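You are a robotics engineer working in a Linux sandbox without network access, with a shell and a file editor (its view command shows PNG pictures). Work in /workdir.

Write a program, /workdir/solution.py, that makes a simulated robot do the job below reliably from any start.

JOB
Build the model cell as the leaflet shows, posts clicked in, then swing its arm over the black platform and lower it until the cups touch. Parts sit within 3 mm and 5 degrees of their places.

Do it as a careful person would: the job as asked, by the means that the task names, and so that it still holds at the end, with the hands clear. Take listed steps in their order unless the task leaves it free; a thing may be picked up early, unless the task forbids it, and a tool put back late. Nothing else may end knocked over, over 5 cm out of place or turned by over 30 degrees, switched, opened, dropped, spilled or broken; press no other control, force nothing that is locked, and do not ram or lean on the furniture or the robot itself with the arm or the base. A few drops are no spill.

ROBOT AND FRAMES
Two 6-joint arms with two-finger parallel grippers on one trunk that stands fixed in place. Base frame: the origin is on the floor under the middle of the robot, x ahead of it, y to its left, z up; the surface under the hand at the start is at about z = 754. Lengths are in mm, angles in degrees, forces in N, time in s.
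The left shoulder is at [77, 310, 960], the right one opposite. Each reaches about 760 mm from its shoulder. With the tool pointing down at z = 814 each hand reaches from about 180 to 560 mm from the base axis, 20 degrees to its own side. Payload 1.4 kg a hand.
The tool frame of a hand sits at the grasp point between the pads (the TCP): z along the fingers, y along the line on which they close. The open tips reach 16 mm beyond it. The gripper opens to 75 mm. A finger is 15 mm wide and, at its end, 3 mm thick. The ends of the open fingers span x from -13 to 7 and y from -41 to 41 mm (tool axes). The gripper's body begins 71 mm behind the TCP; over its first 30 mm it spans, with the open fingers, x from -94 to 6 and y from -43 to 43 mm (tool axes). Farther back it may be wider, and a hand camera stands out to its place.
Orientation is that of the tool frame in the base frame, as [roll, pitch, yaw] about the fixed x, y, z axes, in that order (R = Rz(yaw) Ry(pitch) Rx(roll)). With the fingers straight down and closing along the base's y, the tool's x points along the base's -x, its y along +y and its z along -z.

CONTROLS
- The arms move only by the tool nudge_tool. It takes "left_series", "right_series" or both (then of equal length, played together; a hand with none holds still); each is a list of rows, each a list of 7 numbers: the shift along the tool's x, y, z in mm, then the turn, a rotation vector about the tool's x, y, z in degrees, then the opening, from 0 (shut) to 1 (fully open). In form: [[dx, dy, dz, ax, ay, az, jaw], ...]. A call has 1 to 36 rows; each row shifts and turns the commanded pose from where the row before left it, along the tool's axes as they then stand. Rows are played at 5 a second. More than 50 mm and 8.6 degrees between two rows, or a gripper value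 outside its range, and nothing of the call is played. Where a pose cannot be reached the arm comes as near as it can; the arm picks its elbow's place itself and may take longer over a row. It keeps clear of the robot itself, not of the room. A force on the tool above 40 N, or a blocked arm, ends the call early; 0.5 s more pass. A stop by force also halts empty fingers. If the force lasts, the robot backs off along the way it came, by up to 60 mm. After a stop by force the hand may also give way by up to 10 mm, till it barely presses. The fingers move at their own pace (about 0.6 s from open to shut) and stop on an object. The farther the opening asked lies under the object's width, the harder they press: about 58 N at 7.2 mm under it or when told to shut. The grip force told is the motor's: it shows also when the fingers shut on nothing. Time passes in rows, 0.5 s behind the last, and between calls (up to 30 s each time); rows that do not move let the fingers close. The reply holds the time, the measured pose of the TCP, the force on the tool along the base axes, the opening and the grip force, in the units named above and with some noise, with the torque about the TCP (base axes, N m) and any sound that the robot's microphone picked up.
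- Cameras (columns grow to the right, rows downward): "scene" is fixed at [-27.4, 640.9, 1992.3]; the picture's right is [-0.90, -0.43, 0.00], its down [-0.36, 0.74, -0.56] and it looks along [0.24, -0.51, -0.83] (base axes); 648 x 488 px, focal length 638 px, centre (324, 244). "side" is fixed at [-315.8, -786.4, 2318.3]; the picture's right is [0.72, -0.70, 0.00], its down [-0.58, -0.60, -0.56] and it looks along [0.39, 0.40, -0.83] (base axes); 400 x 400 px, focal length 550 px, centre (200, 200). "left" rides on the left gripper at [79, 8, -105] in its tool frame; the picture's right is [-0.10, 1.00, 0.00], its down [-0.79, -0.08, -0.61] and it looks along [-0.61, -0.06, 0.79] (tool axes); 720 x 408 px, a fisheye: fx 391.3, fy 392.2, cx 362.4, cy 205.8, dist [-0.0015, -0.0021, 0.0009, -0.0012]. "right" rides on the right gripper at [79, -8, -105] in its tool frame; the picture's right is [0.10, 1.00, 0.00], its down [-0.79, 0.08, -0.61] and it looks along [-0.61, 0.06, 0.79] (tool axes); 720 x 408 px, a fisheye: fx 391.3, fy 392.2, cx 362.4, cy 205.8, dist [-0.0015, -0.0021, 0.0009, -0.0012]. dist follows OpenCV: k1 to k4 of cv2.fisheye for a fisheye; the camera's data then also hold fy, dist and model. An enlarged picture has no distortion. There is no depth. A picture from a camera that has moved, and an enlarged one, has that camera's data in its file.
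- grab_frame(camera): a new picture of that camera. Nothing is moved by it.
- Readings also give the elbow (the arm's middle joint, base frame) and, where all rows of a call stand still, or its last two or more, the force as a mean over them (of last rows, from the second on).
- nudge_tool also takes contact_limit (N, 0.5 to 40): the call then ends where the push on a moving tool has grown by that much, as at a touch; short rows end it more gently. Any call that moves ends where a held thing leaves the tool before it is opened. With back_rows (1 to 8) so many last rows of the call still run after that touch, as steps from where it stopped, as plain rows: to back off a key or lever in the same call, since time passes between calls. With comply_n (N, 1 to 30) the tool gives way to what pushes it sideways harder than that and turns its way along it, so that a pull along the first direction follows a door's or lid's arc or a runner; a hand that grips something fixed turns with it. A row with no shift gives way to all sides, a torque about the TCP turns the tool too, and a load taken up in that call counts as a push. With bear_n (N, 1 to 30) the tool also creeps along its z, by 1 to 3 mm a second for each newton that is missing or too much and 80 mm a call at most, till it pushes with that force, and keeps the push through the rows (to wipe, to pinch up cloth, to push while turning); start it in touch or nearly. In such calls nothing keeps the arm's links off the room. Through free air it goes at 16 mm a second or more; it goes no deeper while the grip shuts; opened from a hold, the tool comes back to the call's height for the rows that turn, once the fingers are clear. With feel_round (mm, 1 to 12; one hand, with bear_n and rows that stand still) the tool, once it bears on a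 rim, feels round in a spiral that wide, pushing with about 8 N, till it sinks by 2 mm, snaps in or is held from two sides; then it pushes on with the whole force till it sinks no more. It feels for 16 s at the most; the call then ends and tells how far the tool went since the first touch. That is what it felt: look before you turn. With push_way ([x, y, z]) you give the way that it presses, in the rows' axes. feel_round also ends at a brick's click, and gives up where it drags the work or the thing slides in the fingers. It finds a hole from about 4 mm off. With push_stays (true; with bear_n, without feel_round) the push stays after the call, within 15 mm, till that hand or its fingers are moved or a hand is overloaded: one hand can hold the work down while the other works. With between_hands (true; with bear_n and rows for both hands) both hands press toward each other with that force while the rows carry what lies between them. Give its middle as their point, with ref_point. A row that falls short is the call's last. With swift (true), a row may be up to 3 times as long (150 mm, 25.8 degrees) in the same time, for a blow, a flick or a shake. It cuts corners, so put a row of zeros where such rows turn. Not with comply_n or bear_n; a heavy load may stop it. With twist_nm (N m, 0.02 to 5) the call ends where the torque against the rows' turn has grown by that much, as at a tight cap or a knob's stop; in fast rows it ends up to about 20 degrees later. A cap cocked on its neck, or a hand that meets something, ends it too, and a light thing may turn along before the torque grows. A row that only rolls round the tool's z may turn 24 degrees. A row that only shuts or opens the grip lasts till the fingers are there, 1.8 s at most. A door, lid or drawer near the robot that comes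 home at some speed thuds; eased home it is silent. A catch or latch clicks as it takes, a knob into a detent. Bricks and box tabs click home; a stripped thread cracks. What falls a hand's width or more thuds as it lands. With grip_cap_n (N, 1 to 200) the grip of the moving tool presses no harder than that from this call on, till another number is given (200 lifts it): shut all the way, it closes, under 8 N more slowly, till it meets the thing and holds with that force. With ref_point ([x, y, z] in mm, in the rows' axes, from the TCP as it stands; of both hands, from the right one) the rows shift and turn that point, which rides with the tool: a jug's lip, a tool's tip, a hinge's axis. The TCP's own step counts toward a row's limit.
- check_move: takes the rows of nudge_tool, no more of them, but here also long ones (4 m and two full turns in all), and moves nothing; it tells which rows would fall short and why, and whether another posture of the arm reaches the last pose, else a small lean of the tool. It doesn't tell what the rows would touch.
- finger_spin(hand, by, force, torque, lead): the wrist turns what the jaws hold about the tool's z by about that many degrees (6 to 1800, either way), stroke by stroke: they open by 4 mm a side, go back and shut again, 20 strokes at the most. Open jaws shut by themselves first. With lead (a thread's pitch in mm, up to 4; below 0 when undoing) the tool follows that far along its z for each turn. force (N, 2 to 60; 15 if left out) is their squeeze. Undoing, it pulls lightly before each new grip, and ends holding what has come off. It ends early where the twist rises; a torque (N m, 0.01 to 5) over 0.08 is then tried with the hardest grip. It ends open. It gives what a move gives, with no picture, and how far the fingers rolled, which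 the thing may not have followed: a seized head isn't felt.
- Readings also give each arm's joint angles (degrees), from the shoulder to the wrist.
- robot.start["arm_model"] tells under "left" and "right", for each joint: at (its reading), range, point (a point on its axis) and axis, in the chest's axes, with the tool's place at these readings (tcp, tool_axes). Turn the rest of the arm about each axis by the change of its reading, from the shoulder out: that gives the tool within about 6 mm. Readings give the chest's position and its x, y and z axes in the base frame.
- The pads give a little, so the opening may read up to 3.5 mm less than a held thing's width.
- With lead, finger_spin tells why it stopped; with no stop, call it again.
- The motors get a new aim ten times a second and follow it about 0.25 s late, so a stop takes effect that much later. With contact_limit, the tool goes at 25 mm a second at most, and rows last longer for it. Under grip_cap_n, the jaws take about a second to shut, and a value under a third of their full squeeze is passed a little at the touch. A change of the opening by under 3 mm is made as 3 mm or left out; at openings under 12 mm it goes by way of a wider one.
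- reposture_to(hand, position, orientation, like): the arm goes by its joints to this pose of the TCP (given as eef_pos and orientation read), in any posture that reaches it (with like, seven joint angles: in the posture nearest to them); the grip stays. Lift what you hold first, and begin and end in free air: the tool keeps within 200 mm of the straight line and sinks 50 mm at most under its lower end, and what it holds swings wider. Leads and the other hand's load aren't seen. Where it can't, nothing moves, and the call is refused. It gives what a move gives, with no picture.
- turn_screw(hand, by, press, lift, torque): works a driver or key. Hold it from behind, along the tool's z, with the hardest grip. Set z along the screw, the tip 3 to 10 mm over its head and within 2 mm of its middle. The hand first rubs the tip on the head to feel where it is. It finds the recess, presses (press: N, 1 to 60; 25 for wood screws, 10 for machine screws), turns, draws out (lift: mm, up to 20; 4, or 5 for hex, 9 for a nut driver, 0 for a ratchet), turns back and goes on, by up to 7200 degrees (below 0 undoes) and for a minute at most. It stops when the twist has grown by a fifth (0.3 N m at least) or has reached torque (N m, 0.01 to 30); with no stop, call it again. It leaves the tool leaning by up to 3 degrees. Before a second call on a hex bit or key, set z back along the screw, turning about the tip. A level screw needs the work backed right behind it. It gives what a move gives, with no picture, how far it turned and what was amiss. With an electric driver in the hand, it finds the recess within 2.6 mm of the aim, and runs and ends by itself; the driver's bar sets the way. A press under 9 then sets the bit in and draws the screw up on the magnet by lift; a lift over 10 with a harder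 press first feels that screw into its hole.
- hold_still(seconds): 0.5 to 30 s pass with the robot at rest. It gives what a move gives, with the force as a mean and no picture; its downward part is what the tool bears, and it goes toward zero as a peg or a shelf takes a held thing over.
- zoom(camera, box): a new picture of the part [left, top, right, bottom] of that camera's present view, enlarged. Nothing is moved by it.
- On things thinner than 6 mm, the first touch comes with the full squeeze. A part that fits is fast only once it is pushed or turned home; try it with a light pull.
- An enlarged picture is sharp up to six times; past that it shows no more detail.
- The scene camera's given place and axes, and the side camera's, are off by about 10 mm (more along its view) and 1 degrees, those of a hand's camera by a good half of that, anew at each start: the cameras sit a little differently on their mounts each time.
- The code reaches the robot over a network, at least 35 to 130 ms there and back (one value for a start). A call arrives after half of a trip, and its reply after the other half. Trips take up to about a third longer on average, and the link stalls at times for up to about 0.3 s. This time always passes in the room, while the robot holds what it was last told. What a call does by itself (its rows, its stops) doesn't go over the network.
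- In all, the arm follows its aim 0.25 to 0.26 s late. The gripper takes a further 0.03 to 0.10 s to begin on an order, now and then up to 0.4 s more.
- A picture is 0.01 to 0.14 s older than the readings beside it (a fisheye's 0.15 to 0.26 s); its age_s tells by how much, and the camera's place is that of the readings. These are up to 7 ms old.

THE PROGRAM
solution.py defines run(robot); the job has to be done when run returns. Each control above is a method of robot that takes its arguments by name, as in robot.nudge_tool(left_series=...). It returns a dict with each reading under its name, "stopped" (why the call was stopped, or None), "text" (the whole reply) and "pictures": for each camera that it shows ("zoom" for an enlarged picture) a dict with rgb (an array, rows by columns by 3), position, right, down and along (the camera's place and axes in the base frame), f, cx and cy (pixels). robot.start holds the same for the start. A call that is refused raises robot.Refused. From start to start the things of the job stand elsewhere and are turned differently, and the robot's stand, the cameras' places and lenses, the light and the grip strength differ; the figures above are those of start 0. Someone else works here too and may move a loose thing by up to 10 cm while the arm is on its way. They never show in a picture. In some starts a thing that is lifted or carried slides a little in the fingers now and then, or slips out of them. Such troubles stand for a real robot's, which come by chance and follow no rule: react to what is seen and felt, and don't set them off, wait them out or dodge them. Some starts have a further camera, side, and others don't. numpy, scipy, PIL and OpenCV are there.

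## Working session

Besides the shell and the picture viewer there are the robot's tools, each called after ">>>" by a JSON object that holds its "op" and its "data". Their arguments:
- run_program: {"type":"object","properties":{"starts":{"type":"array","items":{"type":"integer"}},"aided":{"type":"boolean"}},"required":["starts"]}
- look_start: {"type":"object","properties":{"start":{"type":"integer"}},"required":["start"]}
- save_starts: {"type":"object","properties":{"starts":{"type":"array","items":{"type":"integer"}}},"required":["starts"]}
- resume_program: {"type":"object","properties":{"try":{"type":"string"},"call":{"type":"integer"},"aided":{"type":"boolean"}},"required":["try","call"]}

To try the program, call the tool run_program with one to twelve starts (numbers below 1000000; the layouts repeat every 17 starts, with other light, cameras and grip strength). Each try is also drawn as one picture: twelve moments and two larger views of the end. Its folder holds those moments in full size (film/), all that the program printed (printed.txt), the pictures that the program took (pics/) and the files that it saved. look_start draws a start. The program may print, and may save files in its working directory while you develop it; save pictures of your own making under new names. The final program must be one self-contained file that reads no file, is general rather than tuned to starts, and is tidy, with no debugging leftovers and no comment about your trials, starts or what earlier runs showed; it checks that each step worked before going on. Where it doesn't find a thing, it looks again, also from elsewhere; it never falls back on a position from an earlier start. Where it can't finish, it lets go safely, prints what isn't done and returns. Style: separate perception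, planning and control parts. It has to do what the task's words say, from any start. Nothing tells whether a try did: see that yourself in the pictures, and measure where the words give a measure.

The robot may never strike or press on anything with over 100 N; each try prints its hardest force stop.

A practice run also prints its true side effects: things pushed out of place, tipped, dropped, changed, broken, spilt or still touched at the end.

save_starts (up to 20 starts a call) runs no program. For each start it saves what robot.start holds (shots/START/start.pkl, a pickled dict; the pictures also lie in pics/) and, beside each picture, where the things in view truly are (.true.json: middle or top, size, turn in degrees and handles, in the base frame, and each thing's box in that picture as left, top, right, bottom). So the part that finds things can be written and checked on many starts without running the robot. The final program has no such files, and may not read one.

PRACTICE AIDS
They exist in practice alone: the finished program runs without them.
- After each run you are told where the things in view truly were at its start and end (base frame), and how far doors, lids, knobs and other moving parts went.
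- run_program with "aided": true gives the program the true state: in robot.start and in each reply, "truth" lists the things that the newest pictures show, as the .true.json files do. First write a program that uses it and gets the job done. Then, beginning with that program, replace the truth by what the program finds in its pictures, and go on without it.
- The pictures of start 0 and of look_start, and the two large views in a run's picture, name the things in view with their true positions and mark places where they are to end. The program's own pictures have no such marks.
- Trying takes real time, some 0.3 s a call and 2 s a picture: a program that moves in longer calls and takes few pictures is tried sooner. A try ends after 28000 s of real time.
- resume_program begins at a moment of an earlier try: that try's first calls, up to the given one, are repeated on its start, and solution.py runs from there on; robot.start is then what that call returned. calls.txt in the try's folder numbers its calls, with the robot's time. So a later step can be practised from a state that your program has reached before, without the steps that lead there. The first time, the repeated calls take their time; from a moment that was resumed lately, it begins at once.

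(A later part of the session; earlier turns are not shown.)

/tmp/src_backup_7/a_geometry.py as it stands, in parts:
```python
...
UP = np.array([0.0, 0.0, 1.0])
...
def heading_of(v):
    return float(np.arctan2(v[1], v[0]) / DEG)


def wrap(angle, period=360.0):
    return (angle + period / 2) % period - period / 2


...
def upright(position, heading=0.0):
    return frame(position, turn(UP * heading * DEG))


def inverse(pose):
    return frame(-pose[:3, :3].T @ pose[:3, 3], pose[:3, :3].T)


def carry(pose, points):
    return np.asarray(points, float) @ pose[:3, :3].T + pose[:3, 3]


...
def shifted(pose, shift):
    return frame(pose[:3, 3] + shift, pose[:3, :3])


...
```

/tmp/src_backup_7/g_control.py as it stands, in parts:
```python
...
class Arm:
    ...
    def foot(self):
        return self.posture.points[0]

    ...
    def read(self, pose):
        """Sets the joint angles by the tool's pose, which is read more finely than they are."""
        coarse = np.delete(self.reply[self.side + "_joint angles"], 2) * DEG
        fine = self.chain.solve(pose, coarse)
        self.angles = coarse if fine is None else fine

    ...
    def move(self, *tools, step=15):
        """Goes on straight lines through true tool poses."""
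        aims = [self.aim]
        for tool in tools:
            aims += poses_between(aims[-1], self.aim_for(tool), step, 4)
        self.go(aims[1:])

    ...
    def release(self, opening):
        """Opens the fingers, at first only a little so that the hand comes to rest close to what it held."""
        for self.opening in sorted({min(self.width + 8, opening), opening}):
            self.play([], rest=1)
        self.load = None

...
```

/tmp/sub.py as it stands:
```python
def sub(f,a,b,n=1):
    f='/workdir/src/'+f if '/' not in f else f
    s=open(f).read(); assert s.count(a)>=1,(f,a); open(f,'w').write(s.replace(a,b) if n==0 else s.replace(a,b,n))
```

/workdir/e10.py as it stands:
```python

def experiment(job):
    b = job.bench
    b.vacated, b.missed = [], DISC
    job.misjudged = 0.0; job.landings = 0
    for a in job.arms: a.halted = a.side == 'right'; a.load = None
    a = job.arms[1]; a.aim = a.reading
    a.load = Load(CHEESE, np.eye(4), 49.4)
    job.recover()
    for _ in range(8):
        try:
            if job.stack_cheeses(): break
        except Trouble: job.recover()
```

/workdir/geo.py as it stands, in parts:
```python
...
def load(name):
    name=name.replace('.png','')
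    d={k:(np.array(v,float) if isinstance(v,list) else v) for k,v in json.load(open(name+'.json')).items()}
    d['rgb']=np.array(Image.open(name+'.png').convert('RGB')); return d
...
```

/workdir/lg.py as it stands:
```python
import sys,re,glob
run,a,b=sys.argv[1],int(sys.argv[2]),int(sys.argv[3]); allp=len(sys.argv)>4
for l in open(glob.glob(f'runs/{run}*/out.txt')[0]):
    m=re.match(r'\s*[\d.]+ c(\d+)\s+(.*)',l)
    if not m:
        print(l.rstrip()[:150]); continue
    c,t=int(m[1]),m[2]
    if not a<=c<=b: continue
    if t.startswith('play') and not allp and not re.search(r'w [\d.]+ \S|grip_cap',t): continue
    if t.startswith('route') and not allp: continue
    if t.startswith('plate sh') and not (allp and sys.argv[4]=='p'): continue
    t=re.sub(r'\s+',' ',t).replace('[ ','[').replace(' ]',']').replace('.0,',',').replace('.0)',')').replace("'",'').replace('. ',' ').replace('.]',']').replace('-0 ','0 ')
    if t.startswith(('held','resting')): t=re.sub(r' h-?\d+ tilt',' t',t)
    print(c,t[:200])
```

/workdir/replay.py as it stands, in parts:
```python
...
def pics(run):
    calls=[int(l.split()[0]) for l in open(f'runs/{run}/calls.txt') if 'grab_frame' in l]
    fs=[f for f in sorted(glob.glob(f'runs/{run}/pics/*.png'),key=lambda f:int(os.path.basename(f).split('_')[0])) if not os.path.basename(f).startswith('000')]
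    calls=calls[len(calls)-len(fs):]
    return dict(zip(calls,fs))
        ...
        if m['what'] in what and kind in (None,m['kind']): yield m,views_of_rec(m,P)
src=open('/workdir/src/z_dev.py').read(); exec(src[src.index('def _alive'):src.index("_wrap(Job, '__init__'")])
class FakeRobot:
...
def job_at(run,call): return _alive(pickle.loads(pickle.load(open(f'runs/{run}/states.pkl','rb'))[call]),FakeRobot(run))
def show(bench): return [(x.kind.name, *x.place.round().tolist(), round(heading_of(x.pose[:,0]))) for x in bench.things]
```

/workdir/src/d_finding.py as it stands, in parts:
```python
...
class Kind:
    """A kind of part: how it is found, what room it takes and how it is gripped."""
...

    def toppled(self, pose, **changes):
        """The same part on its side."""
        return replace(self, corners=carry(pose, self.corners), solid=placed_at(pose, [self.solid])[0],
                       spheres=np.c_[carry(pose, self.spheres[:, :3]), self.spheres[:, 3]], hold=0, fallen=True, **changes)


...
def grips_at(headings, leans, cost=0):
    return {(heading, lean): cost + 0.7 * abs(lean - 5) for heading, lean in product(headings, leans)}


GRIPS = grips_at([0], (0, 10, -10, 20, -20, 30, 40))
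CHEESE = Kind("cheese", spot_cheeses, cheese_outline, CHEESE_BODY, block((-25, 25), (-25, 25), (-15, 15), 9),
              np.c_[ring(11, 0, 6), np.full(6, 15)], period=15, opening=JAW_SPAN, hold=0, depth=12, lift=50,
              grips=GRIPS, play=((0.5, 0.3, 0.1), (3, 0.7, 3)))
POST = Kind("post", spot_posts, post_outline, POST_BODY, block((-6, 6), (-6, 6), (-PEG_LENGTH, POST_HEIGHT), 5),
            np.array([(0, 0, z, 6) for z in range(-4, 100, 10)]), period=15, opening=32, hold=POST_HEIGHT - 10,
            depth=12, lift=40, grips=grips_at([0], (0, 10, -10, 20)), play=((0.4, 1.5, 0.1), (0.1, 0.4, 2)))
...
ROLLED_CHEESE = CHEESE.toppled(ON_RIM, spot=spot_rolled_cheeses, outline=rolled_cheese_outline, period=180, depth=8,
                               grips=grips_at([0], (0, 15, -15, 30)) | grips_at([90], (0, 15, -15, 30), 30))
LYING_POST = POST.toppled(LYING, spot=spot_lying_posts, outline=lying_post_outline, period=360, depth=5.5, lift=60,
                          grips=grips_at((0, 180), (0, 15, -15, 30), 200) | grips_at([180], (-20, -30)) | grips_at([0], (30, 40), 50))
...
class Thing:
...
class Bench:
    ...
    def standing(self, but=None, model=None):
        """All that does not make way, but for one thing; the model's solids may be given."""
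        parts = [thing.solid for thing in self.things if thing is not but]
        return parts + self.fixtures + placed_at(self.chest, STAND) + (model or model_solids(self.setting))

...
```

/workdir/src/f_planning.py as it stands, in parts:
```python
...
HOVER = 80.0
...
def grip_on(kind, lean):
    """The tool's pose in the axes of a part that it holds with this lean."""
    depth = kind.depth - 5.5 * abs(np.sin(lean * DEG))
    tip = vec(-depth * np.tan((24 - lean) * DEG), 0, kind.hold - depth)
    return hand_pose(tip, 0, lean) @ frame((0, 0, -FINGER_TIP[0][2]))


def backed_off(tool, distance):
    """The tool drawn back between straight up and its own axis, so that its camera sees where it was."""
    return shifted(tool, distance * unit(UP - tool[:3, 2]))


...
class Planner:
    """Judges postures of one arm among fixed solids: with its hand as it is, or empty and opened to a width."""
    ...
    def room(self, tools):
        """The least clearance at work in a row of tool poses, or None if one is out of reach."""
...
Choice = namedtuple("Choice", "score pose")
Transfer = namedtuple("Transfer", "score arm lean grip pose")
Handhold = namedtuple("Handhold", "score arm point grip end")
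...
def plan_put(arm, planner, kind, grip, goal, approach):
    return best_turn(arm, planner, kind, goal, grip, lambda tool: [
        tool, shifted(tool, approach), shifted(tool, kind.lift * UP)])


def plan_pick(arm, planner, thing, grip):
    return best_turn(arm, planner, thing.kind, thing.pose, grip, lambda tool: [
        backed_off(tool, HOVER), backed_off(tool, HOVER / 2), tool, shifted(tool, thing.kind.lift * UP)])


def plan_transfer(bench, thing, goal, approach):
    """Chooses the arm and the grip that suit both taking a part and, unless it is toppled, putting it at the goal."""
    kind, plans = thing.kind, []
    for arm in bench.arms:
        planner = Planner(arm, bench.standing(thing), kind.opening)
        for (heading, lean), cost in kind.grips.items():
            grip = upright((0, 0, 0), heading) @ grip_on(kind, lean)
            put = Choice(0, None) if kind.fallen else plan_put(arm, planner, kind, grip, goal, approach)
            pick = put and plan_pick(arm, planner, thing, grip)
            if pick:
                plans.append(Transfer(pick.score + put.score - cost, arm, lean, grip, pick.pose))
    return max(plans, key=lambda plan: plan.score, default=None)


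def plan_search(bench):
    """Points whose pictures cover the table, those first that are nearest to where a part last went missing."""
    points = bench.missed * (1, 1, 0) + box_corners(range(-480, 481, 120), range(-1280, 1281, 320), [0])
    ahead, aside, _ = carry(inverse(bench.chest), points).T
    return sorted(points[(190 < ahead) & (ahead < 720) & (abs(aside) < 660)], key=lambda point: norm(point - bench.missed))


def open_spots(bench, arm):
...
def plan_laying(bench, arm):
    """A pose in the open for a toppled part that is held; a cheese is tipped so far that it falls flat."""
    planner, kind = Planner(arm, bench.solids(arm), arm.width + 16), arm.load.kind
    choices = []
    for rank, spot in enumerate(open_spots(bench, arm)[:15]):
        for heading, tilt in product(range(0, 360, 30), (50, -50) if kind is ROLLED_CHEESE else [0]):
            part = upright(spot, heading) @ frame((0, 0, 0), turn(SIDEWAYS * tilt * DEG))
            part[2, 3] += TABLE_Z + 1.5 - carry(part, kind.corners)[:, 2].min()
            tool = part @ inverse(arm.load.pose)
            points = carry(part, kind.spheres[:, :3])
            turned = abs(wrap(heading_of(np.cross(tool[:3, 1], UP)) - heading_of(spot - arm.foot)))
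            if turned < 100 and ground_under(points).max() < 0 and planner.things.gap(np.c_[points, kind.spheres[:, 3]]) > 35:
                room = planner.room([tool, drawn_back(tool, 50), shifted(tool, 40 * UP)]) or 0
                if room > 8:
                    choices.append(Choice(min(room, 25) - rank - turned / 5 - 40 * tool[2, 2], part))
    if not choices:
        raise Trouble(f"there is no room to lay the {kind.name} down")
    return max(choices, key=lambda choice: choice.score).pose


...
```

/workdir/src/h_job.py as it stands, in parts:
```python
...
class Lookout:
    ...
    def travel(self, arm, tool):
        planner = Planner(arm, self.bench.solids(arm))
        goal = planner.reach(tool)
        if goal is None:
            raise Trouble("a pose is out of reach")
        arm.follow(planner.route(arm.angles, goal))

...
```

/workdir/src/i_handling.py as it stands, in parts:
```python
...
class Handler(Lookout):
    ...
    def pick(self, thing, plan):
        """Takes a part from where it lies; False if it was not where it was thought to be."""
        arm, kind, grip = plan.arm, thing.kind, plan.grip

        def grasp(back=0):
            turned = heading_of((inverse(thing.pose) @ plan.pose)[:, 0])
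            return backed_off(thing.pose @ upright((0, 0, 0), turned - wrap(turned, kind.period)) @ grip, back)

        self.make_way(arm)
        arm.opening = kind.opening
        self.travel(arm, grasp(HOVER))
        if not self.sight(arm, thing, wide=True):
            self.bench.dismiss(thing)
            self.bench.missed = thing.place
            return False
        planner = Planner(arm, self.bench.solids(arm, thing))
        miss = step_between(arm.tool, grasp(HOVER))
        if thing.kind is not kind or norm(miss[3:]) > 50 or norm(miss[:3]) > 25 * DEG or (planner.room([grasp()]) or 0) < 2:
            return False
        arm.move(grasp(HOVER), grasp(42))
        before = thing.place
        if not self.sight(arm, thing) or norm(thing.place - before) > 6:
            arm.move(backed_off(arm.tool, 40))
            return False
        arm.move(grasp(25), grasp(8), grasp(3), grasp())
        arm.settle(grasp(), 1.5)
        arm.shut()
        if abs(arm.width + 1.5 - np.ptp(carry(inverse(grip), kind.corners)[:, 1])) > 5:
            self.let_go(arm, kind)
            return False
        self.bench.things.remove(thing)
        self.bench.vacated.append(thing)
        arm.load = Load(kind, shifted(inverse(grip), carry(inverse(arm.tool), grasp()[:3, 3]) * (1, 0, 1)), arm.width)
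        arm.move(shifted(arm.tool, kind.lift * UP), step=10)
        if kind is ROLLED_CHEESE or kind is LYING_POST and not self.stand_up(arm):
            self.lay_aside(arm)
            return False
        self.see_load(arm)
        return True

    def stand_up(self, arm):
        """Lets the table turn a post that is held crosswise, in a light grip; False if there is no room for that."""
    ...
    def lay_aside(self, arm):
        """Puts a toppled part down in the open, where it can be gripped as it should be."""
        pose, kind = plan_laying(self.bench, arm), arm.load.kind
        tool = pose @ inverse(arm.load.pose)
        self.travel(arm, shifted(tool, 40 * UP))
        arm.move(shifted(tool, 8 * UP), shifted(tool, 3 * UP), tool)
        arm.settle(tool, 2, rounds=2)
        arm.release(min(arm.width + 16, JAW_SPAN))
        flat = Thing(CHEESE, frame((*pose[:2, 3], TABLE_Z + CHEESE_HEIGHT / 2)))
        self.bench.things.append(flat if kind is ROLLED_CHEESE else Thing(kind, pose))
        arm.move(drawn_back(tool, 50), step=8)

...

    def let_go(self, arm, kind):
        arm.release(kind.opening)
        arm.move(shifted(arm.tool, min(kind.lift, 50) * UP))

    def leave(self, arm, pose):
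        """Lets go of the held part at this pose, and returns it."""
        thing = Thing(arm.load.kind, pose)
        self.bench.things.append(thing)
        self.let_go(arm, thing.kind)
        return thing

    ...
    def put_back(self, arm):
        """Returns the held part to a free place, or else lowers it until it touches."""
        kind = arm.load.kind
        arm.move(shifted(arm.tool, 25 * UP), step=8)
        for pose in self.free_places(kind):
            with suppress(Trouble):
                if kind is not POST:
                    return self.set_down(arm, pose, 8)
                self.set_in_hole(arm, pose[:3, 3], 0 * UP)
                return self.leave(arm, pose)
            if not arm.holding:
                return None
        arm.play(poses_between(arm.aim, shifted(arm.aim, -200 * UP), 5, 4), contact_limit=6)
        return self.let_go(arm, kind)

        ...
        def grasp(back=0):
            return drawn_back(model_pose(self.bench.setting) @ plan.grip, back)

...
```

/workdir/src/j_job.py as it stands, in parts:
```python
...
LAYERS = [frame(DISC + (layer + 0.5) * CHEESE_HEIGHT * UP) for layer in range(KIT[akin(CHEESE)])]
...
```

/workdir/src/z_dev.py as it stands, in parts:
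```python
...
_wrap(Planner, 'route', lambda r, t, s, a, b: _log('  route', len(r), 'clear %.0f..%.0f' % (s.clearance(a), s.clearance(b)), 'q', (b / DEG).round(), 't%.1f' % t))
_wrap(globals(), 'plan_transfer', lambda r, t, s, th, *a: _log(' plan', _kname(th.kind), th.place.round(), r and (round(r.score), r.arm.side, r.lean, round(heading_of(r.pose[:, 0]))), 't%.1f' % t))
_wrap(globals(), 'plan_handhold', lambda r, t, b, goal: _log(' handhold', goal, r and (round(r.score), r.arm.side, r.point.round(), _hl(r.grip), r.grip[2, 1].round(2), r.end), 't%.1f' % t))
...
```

```bash
cd /workdir && cat > t56.py <<'E'
from replay import *
j=job_at('036_start0',93); b=j.bench; print(show(b))
th=[t for t in b.things if t.kind is ROLLED_CHEESE][0]
for arm in b.arms:
    pl=Planner(arm,b.standing(th),75)
    print(arm.side, arm.foot.round())
    for h in (0,90,180,270):
        row=[]
        for lean in (-45,-30,-15,0,15,30,45,60):
            tool=th.pose@upright((0,0,0),h)@grip_on(ROLLED_CHEESE,lean)
            turned=abs(wrap(heading_of(np.cross(tool[:3,1],UP))-heading_of(th.place-arm.foot)))
            r=[pl.room([t]) for t in (backed_off(tool,HOVER),backed_off(tool,40),tool,shifted(tool,50*UP))]
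            row.append('/'.join('-' if x is None else '%d'%x for x in r))
        print(h,'turned %d'%turned,*row)
E
python3 t56.py; python3 - <<'E'
from replay import *
P=pics('036_start0'); ims=[cv2.resize(cv2.imread(P[c]),(640,400)) for c in (54,56,92,93)]
cv2.imwrite('v/a.png',np.vstack([np.hstack(ims[:2]),np.hstack(ims[2:])]))
E
```

```text
[('post', 43.0, 245.0, 0.0, 0), ('post', 47.0, 297.0, 0.0, 0), ('post', 43.0, 345.0, 0.0, 0), ('platform', -17.0, -287.0, -5.0, 90), ('cheese', -75.0, 121.0, 15.0, 0), ('cheese', -75.0, 121.0, 45.0, -90)]Traceback (most recent call last):
  File "/workdir/t56.py", line 3, in <module>
    th=[t for t in b.things if t.kind is ROLLED_CHEESE][0]
       ~~~~~~~~~~~~~~~~~~~~~~~~~~~~~~~~~~~~~~~~~~~~~~~~^^^
IndexError: list index out of range
```

```bash
cd /workdir && sed -i 's/^th=.*/th=Thing(ROLLED_CHEESE,upright((-93,16,25.7),float(sys.argv[1]))); b.things.append(th)/; s/^from replay import \*/from replay import *\nimport sys/' t56.py && python3 t56.py 0; grep -m3 "cheese" runs/036_start0/*.txt | head -0; ls runs/036_start0 runs/036_start0/pics | head -20
```

```text
[('post', 43.0, 245.0, 0.0, 0), ('post', 47.0, 297.0, 0.0, 0), ('post', 43.0, 345.0, 0.0, 0), ('platform', -17.0, -287.0, -5.0, 90), ('cheese', -75.0, 121.0, 15.0, 0), ('cheese', -75.0, 121.0, 45.0, -90)]
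left [-345.  478.  164.]
0 turned 61 -/-/-/- -/-/-/- -/-/-/- -/-/-/- -/5/0/- 39/1/-31/12 0/-37/-37/-24 -44/-34/-12/-46
90 turned 151 -/-/-/- -/-/-/- -/-/-/- -/-/-/- -/-/-/- -/-/-/- -/-/-/- -/-/-/-
180 turned 118 -10/-30/-28/-16 7/-2/-7/12 8/-14/0/-17 -/-/-/- -/-/-/- -/-/-/- -/-/-/- -/-/-/-
270 turned 28 -/-/-/- -/-/-/- -/-/-/- -/-/-/- 1/-7/-19/-2 2/-3/-13/-5 4/-4/-12/-5 13/-3/-13/-2
right [-338. -124.  165.]
0 turned 29 -/-/-/- -/-24/-34/-34 -43/-46/-37/-43 -25/-25/-40/-20 8/5/-14/0 39/1/-31/12 0/-37/-37/-24 -44/-34/-12/-46
90 turned 60 -/-5/-24/-5 0/-5/-11/-5 3/-5/-18/-6 7/-6/-12/-4 5/-7/-26/-3 4/-1/-26/-1 5/9/-5/1 15/14/-13/4
180 turned 150 -/-/-/- -/-/-/- -/-/-/- -/-/-/- -/-/-/- -/-/-/- -/-/-/- -/-/-/-
270 turned 119 16/7/0/0 13/6/4/0 8/2/-7/1 4/-14/-29/-7 -/-/-/- -/-/-/- -/-/-/- -/-/-/-
runs/036_start0:
calls.txt
film
film.png
fit_060.jpg
fit_065.jpg
fit_067.jpg
fit_073.jpg
fit_075.jpg
fit_078.jpg
fit_080.jpg
fit_082.jpg
fit_084.jpg
fit_086.jpg
fit_090.jpg
fit_134.jpg
fit_187.jpg
fit_239.jpg
fit_296.jpg
fit_343.jpg
```

View /workdir/v/a.png

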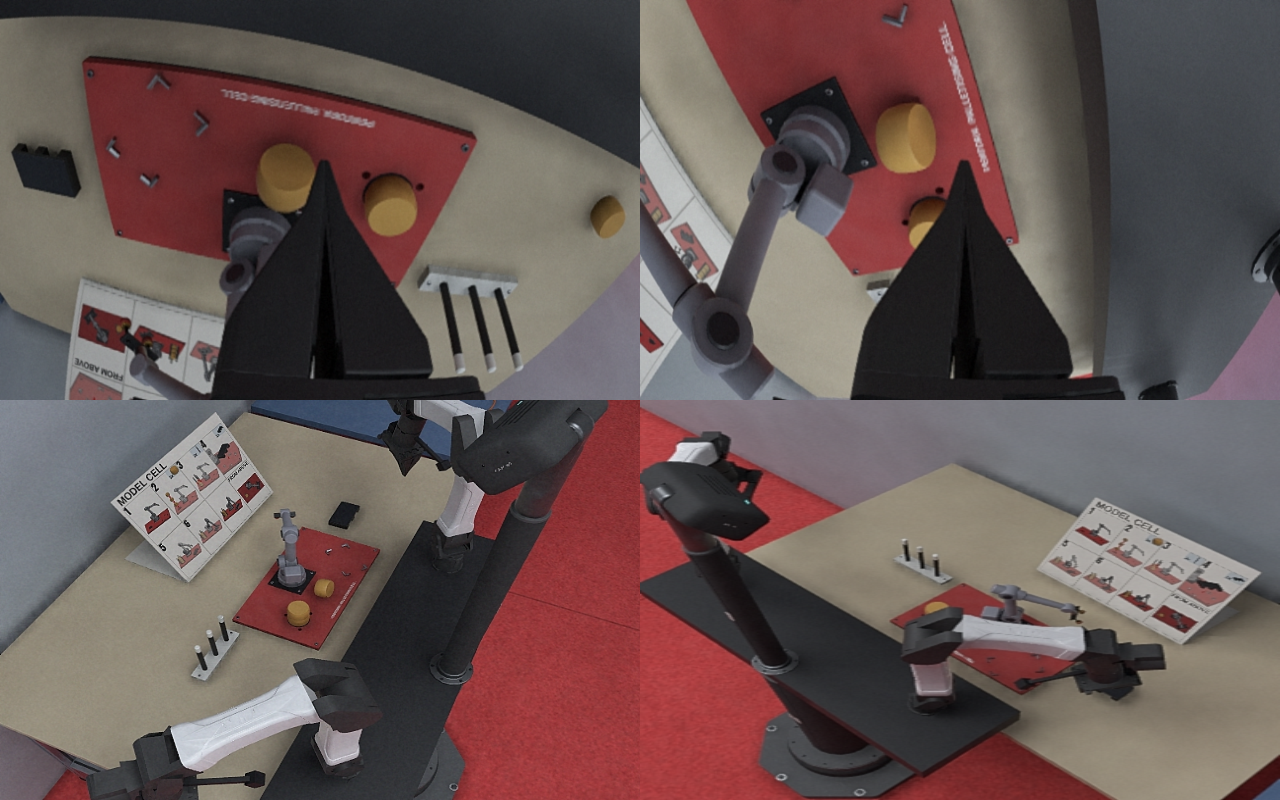

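```bash
cd /workdir && python3 - <<'E'
from sub import sub
sub('f_planning.py','"score arm lean grip pose"','"score arm lean grip opening pose"')
s=open('src/f_planning.py').read()
a=s.index('def plan_transfer'); b=s.index('def plan_search')
s=s[:a]+'''def plan_transfer(bench, thing, goal, approach):
    """Chooses the arm and the grip that suit both taking a part and, unless it is toppled, putting it at the goal.

    Where there is no room for the usual opening, the fingers open just enough.
    """
    kind, plans = thing.kind, []
    for narrow in (False, True):
        for arm, ((heading, lean), cost) in product(bench.arms, kind.grips.items()):
            grip = upright((0, 0, 0), heading) @ grip_on(kind, lean)
            opening = kind.width(grip) + 10 if narrow else kind.opening
            planner = Planner(arm, bench.standing(thing), opening)
            put = Choice(0, None) if kind.fallen else plan_put(arm, planner, kind, grip, goal, approach)
            pick = put and plan_pick(arm, planner, thing, grip)
            if pick:
                plans.append(Transfer(pick.score + put.score - cost, arm, lean, grip, opening, pick.pose))
        if plans:
            return max(plans, key=lambda plan: plan.score)
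    return None


'''+s[b:]
open('src/f_planning.py','w').write(s)
sub('d_finding.py','''    def toppled(self''','''    def width(self, grip):
        return np.ptp(carry(inverse(grip), self.corners)[:, 1])

    def toppled(self''')
sub('d_finding.py','grips_at([0], (0, 15, -15, 30)) | grips_at([90], (0, 15, -15, 30), 30))','grips_at([0], (0, 15, -15, 30)) | grips_at([90], (0, 15, -15, 30, -30, 45), 30))')
sub('i_handling.py','arm.opening = kind.opening\n        self.travel(arm, grasp(HOVER))','arm.opening = plan.opening\n        self.travel(arm, grasp(HOVER))')
sub('i_handling.py','''        if abs(arm.width + 1.5 - np.ptp(carry(inverse(grip), kind.corners)[:, 1])) > 5:
            self.let_go(arm, kind)
''','''        if abs(arm.width + 1.5 - kind.width(grip)) > 5:
            arm.release(plan.opening)
            arm.move(grasp(42))
''')
sub('i_handling.py','''    def let_go(self, arm, kind):
        arm.release(kind.opening)
''','''    def let_go(self, arm):
        kind = arm.load.kind
        arm.release(kind.opening)
''')
sub('i_handling.py','self.let_go(arm, thing.kind)','self.let_go(arm)')
sub('i_handling.py','return self.let_go(arm, kind)','return self.let_go(arm)')
sub('z_dev.py',"(round(r.score), r.arm.side, r.lean, round(heading_of(r.pose[:, 0])))","(round(r.score), r.arm.side, r.lean, round(heading_of(r.pose[:, 0])), round(r.opening))")
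E
cat > t57.py <<'E'
from replay import *
import time
j=job_at('036_start0',93); b=j.bench
for kind,z,h in ((ROLLED_CHEESE,25.7,0),(ROLLED_CHEESE,25.7,30),(ROLLED_CHEESE,25.7,90),(CHEESE,15,0)):
    th=Thing(kind,upright((-93,16,z),h)); b.things.append(th); t=time.time()
    p=plan_transfer(b,th,LAYERS[2],25*UP); print(h,p and (p.score,p.arm.side,p.lean,p.opening,heading_of((p.pose@p.grip)[:,1])),time.time()-t); b.things.pop()
E
python3 t57.py
```

```text
0 (np.float64(62.30368333819641), 'right', 45, np.float64(40.30000000000001), 180.0) 0.40637683868408203
30 (np.float64(77.64974880435011), 'left', 45, np.float64(40.30000000000001), 29.999999999999986) 0.5631945133209229
90 None 0.3834197521209717
0 None 6.635226726531982
```

```bash
cd /workdir && python3 - <<'E'
from sub import sub
sub('f_planning.py','"score arm lean grip opening pose"','"score arm lean grip opening pose direct"')
s=open('src/f_planning.py').read()
a=s.index('def plan_transfer'); b=s.index('def plan_search')
s=s[:a]+'''def plan_transfer(bench, thing, goal, approach):
    """Chooses the arm and the grip for taking a part, and for putting it at the goal directly unless it is toppled.

    Where the part is hemmed in, the fingers open just enough, and any grip will do that gets it into the open.
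    """
    kind, plans = thing.kind, []
    for hemmed in (False, True):
        grips = ANY_GRIPS | kind.grips if hemmed and kind is not POST else kind.grips
        for arm, ((heading, lean), cost) in product(bench.arms, grips.items()):
            grip = upright((0, 0, 0), heading) @ grip_on(kind, lean)
            opening = kind.width(grip) + 10 if hemmed else kind.opening
            planner = Planner(arm, bench.standing(thing), opening)
            put = None if kind.fallen else plan_put(arm, Planner(arm, bench.standing(thing), kind.opening), kind, grip, goal, approach)
            pick = (put or kind.fallen or hemmed and kind is not POST) and plan_pick(arm, planner, thing, grip)
            if pick:
                plans.append(Transfer(pick.score + (put.score if put else 0) - cost, arm, lean, grip, opening, pick.pose, bool(put)))
        if plans:
            return max(plans, key=lambda plan: plan.score)
    return None


'''+s[b:]
open('src/f_planning.py','w').write(s)
sub('d_finding.py','''CHEESE = Kind(''','''ANY_GRIPS = grips_at([0], (-45, -30, 50, 60), 200)
CHEESE = Kind(''')
E
python3 t57.py
```

```text
0 (np.float64(62.30368333819641), 'right', 45, np.float64(40.30000000000001), 180.0) 0.7505977153778076
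30 (np.float64(77.64974880435011), 'left', 45, np.float64(40.30000000000001), 29.999999999999986) 0.9489786624908447
90 (np.float64(-121.73624336186269), 'right', 50, np.float64(61.4), 180.0) 0.7413625717163086
0 (np.float64(23.643698610131423), 'right', -30, np.float64(61.4), -135.0) 13.195550203323364
```

```bash
cd /workdir && python3 - <<'E'
from sub import sub
s=open('src/f_planning.py').read()
a=s.index('def plan_transfer'); b=s.index('def plan_search')
s=s[:a]+'''def plan_transfer(bench, thing, goal, approach):
    """Chooses the arm and the grip for taking a part and putting it directly at the goal, or None.

    A toppled part is only taken; so is one that is hemmed in, with any grip and the fingers just open enough.
    """
    kind = thing.kind

    def best(grips, direct, narrow):
        plans = []
        for arm, ((heading, lean), cost) in product(bench.arms, grips.items()):
            grip = upright((0, 0, 0), heading) @ grip_on(kind, lean)
            opening = kind.width(grip) + 10 if narrow else kind.opening
            planner = Planner(arm, bench.standing(thing), opening)
            put = plan_put(arm, planner, kind, grip, goal, approach) if direct else Choice(0, None)
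            pick = put and plan_pick(arm, planner, thing, grip)
            if pick:
                plans.append(Transfer(pick.score + put.score - cost, arm, lean, grip, opening, pick.pose, direct))
        return max(plans, key=lambda plan: plan.score, default=None)

    return best(kind.grips, not kind.fallen, False) or (None if kind is POST else best(STEEP_GRIPS | kind.grips, False, True))


'''+s[b:]
open('src/f_planning.py','w').write(s)
sub('d_finding.py','ANY_GRIPS = ','STEEP_GRIPS = ')
sub('i_handling.py','if kind is ROLLED_CHEESE or kind is LYING_POST and not self.stand_up(arm):','if not plan.direct and not (kind is LYING_POST and self.stand_up(arm)):')
sub('i_handling.py','"""Takes a part from where it lies; False if it was not where it was thought to be."""','"""Takes a part from where it lies; False if it was not there, or had to be laid down again for a better grip."""')
sub('i_handling.py','"""Puts a toppled part down in the open','"""Puts the held part down in the open')
sub('f_planning.py','"""A pose in the open for a toppled part that is held; a cheese is tipped','"""A pose in the open for the held part; a cheese on its rim is tipped')
E
python3 t57.py; ./exp.sh e10.py 026_start0 52
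```

```text
0 (np.float64(62.30368333819641), 'right', 45, np.float64(40.30000000000001), 180.0) 0.6560814380645752
30 (np.float64(77.64974880435011), 'left', 45, np.float64(40.30000000000001), 29.999999999999986) 0.8797891139984131
90 (np.float64(-121.73624336186269), 'right', 50, np.float64(61.4), 180.0) 0.6613295078277588
0 (np.float64(-129.45255296207077), 'right', -30, np.float64(61.4), -135.0) 6.2991414070129395
  2381  13982 138558 solution.py
```

>>> {"op": "resume_program", "data": {"try": "026_start0", "call": 52, "aided": true}}

```text
start 0: the program ran to its end; ended at 542 s after 192 calls; force stops 0; side effects: none; picture: runs/037_start0/film.png
truly, at the start (base frame, mm): model platform middle [381.0, -465.0, 749.0], turned -178.0 degrees; model cheese middle [195.0, -236.0, 755.0], turned -136.0 degrees; model cheese middle [277.0, 269.0, 755.0], turned 27.0 degrees; model cheese middle [344.0, 83.0, 755.0], turned 153.0 degrees; magazine post middle [440.0, 168.0, 808.0], turned -90.0 degrees; magazine post middle [440.0, 120.0, 808.0], turned -90.0 degrees; magazine post middle [440.0, 72.0, 808.0], turned -90.0 degrees; model arm middle [408.0, -196.0, 907.0], turned to 35.0 degrees (shut -6.0, open 40.0); model arm turret middle [396.0, -165.0, 803.0], turned to 70.0 degrees (shut -25.0, open 85.0); model cell leaflet middle [707.0, -275.0, 873.0], turned -93.0 degrees
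truly, at the end (base frame, mm): model platform middle [381.0, -465.0, 749.0], turned -178.0 degrees; model cheese middle [321.0, -56.0, 829.0], turned -113.0 degrees; model cheese middle [320.0, -56.0, 799.0], turned 13.0 degrees; model cheese middle [320.0, -54.0, 769.0], turned 109.0 degrees; magazine post middle [440.0, 168.0, 808.0], turned -90.0 degrees; magazine post middle [440.0, 120.0, 808.0], turned -90.0 degrees; magazine post middle [440.0, 72.0, 808.0], turned -90.0 degrees; model arm middle [408.0, -196.0, 907.0], turned to 35.0 degrees (shut -6.0, open 40.0); model arm turret middle [396.0, -165.0, 803.0], turned to 70.0 degrees (shut -25.0, open 85.0); model cell leaflet middle [707.0, -275.0, 873.0], turned -93.0 degrees
truly, parts that move: model arm turns from -6 (shut) to 40 (open) degrees: 35 at the start, 35 to 35 on the way, 35 at the end; model arm turret turns from -25 (shut) to 85 (open) degrees: 70 at the start, 70 to 70 on the way, 70 at the end
c205 no cheese is to be seen
```

```bash
cd /workdir && python3 lg.py 037_start0 56 200 | cut -c1-170 | grep -v "stock\|held" | head -40
```

```text
61 resting cheese False t [0 -0] d [0 0 0 -2.6 -1 -0.1] 0.10/20 0.03/6 TRUE [-75 121 15] 108.0
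61 resting cheese False t [0 0] d [0 0 0 5.1 2.7 0.1] 0.10/17 0.03/6 TRUE [-75 121 15] 108.0
61 resting cheese [-74.7 120.8 14.7] t [0 0] d [0 0 0 0.3 0.8 -0.3] 0.82/228 *0.81/226 TRUE [-75 121 15] 108.0
61 resting cheese [-74.7 120.8 14.7] t [0 0] d [0 0 0 0 0 -0] 0.82/228 *0.81/226 TRUE [-75 121 15] 108.0
64 plan cheese [-117 445 1] (324, left, 20, -75, 75) t4.9
66 resting cheese [-116.7 443.6 0.9] t [0 -0] d [0 0 0 0.2 -1.2 -0.1] *1.00/140 1.00/140 0.48/67 TRUE [-118 444 1] 27.0
68 resting cheese [-116.8 443.3 0.5] t [0 -0] d [0 0 0 -0.1 -0.2 -0.3] *0.97/135 TRUE [-118 444 1] 27.0
71 play l 0 {grip_cap_n: 200} p[-119.2 449.8 3.8] h-75 l20 err [-0.1 -0.6 -0.7] r0.2 F [-1 -1 0] w 49.2
83 resting cheese [-74.5 120.1 45.2] t [0 0] d [0 0 0 0.7 1.2 0.2] *0.96/90 TRUE [-75 120 45] 12.0
106 plate None
114 plate None
119 plate None
121 plate None
123 plate None
125 plate None
146 plate None
157 plate None
159 plate None
161 plate None
163 plate None
165 plate None
186 plate None
188 plate None
194 plate None
```

```bash
cd /workdir && ls && cat build.sh exp.sh && wc -l src/*.py && ls -d /workdir/*_start* 2>/dev/null | tail -3
```

```text
__pycache__
body.py
build.sh
calib0.py
calib1.py
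calib2.py
crop.py
dev.py
e1.py
e10.py
e2.py
e3.py
e4.py
e5.py
e6.py
e7.py
e8.py
e9.py
exp.sh
fixedcams.pkl
geo.py
hops.py
ideal.py
lg.py
lib.py
mkset.py
mont.py
pics
poses.pkl
reg.py
replay.py
runs
set.pkl
shots
solution.py
src
start0
sub.py
t1.py
t10.py
t11.py
t12.py
t2.py
t20.py
t21.py
t22.py
t3.py
t30.py
t31.py
t32.py
t33.py
t4.py
t40.py
t41.py
t42.py
t43.py
t44.py
t45.py
t5.py
t50.py
t51.py
t52.py
t53.py
t54.py
t55.py
t56.py
t57.py
t6.py
t7.py
t8.py
t9.py
tr.py
v
#!/bin/bash
# build.sh [final]
cd /workdir
if [ "$1" = final ]; then cat src/[a-y]_*.py > solution.py; else cat src/[a-z]_*.py > solution.py; fi
python3 -m py_compile solution.py && wc -l solution.py
#!/bin/bash
# usage: exp.sh experiment_file [try_dir call]
cd /workdir; ./build.sh >/dev/null; cat $1 >> solution.py
if [ -n "$2" ]; then python3 - "$2" "$3" >> solution.py <<'P'
import sys,pickle,zlib,base64
s=pickle.load(open('runs/'+sys.argv[1]+'/states.pkl','rb'))[int(sys.argv[2])]
print("\nimport zlib as _z, base64 as _b\n_CALL=%s\n_STATE=_z.decompress(_b.b64decode(%r))"%(sys.argv[2],base64.b64encode(zlib.compress(s))))
P
fi; python3 -c "exec(compile(open('solution.py').read().replace(\"open('out.txt'\",\"open('/tmp/out.txt'\"),'s','exec'))"; wc solution.py
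   191 src/a_geometry.py
   116 src/b_parts.py
   375 src/c_vision.py
   399 src/d_finding.py
   118 src/e_kinematics.py
   276 src/f_planning.py
   194 src/g_control.py
   167 src/h_job.py
   258 src/i_handling.py
   150 src/j_job.py
   120 src/z_dev.py
  2364 total
```

```bash
cd /workdir; cat lg.py; cat e10.py
```

```text
import sys,re,glob
run,a,b=sys.argv[1],int(sys.argv[2]),int(sys.argv[3]); allp=len(sys.argv)>4
for l in open(glob.glob(f'runs/{run}*/out.txt')[0]):
    m=re.match(r'\s*[\d.]+ c(\d+)\s+(.*)',l)
    if not m:
        print(l.rstrip()[:150]); continue
    c,t=int(m[1]),m[2]
    if not a<=c<=b: continue
    if t.startswith('play') and not allp and not re.search(r'w [\d.]+ \S|grip_cap',t): continue
    if t.startswith('route') and not allp: continue
    if t.startswith('plate sh') and not (allp and sys.argv[4]=='p'): continue
    t=re.sub(r'\s+',' ',t).replace('[ ','[').replace(' ]',']').replace('.0,',',').replace('.0)',')').replace("'",'').replace('. ',' ').replace('.]',']').replace('-0 ','0 ')
    if t.startswith(('held','resting')): t=re.sub(r' h-?\d+ tilt',' t',t)
    print(c,t[:200])

def experiment(job):
    b = job.bench
    b.vacated, b.missed = [], DISC
    job.misjudged = 0.0; job.landings = 0
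    for a in job.arms: a.halted = a.side == 'right'; a.load = None
    a = job.arms[1]; a.aim = a.reading
    a.load = Load(CHEESE, np.eye(4), 49.4)
    job.recover()
    for _ in range(8):
        try:
            if job.stack_cheeses(): break
        except Trouble: job.recover()
```

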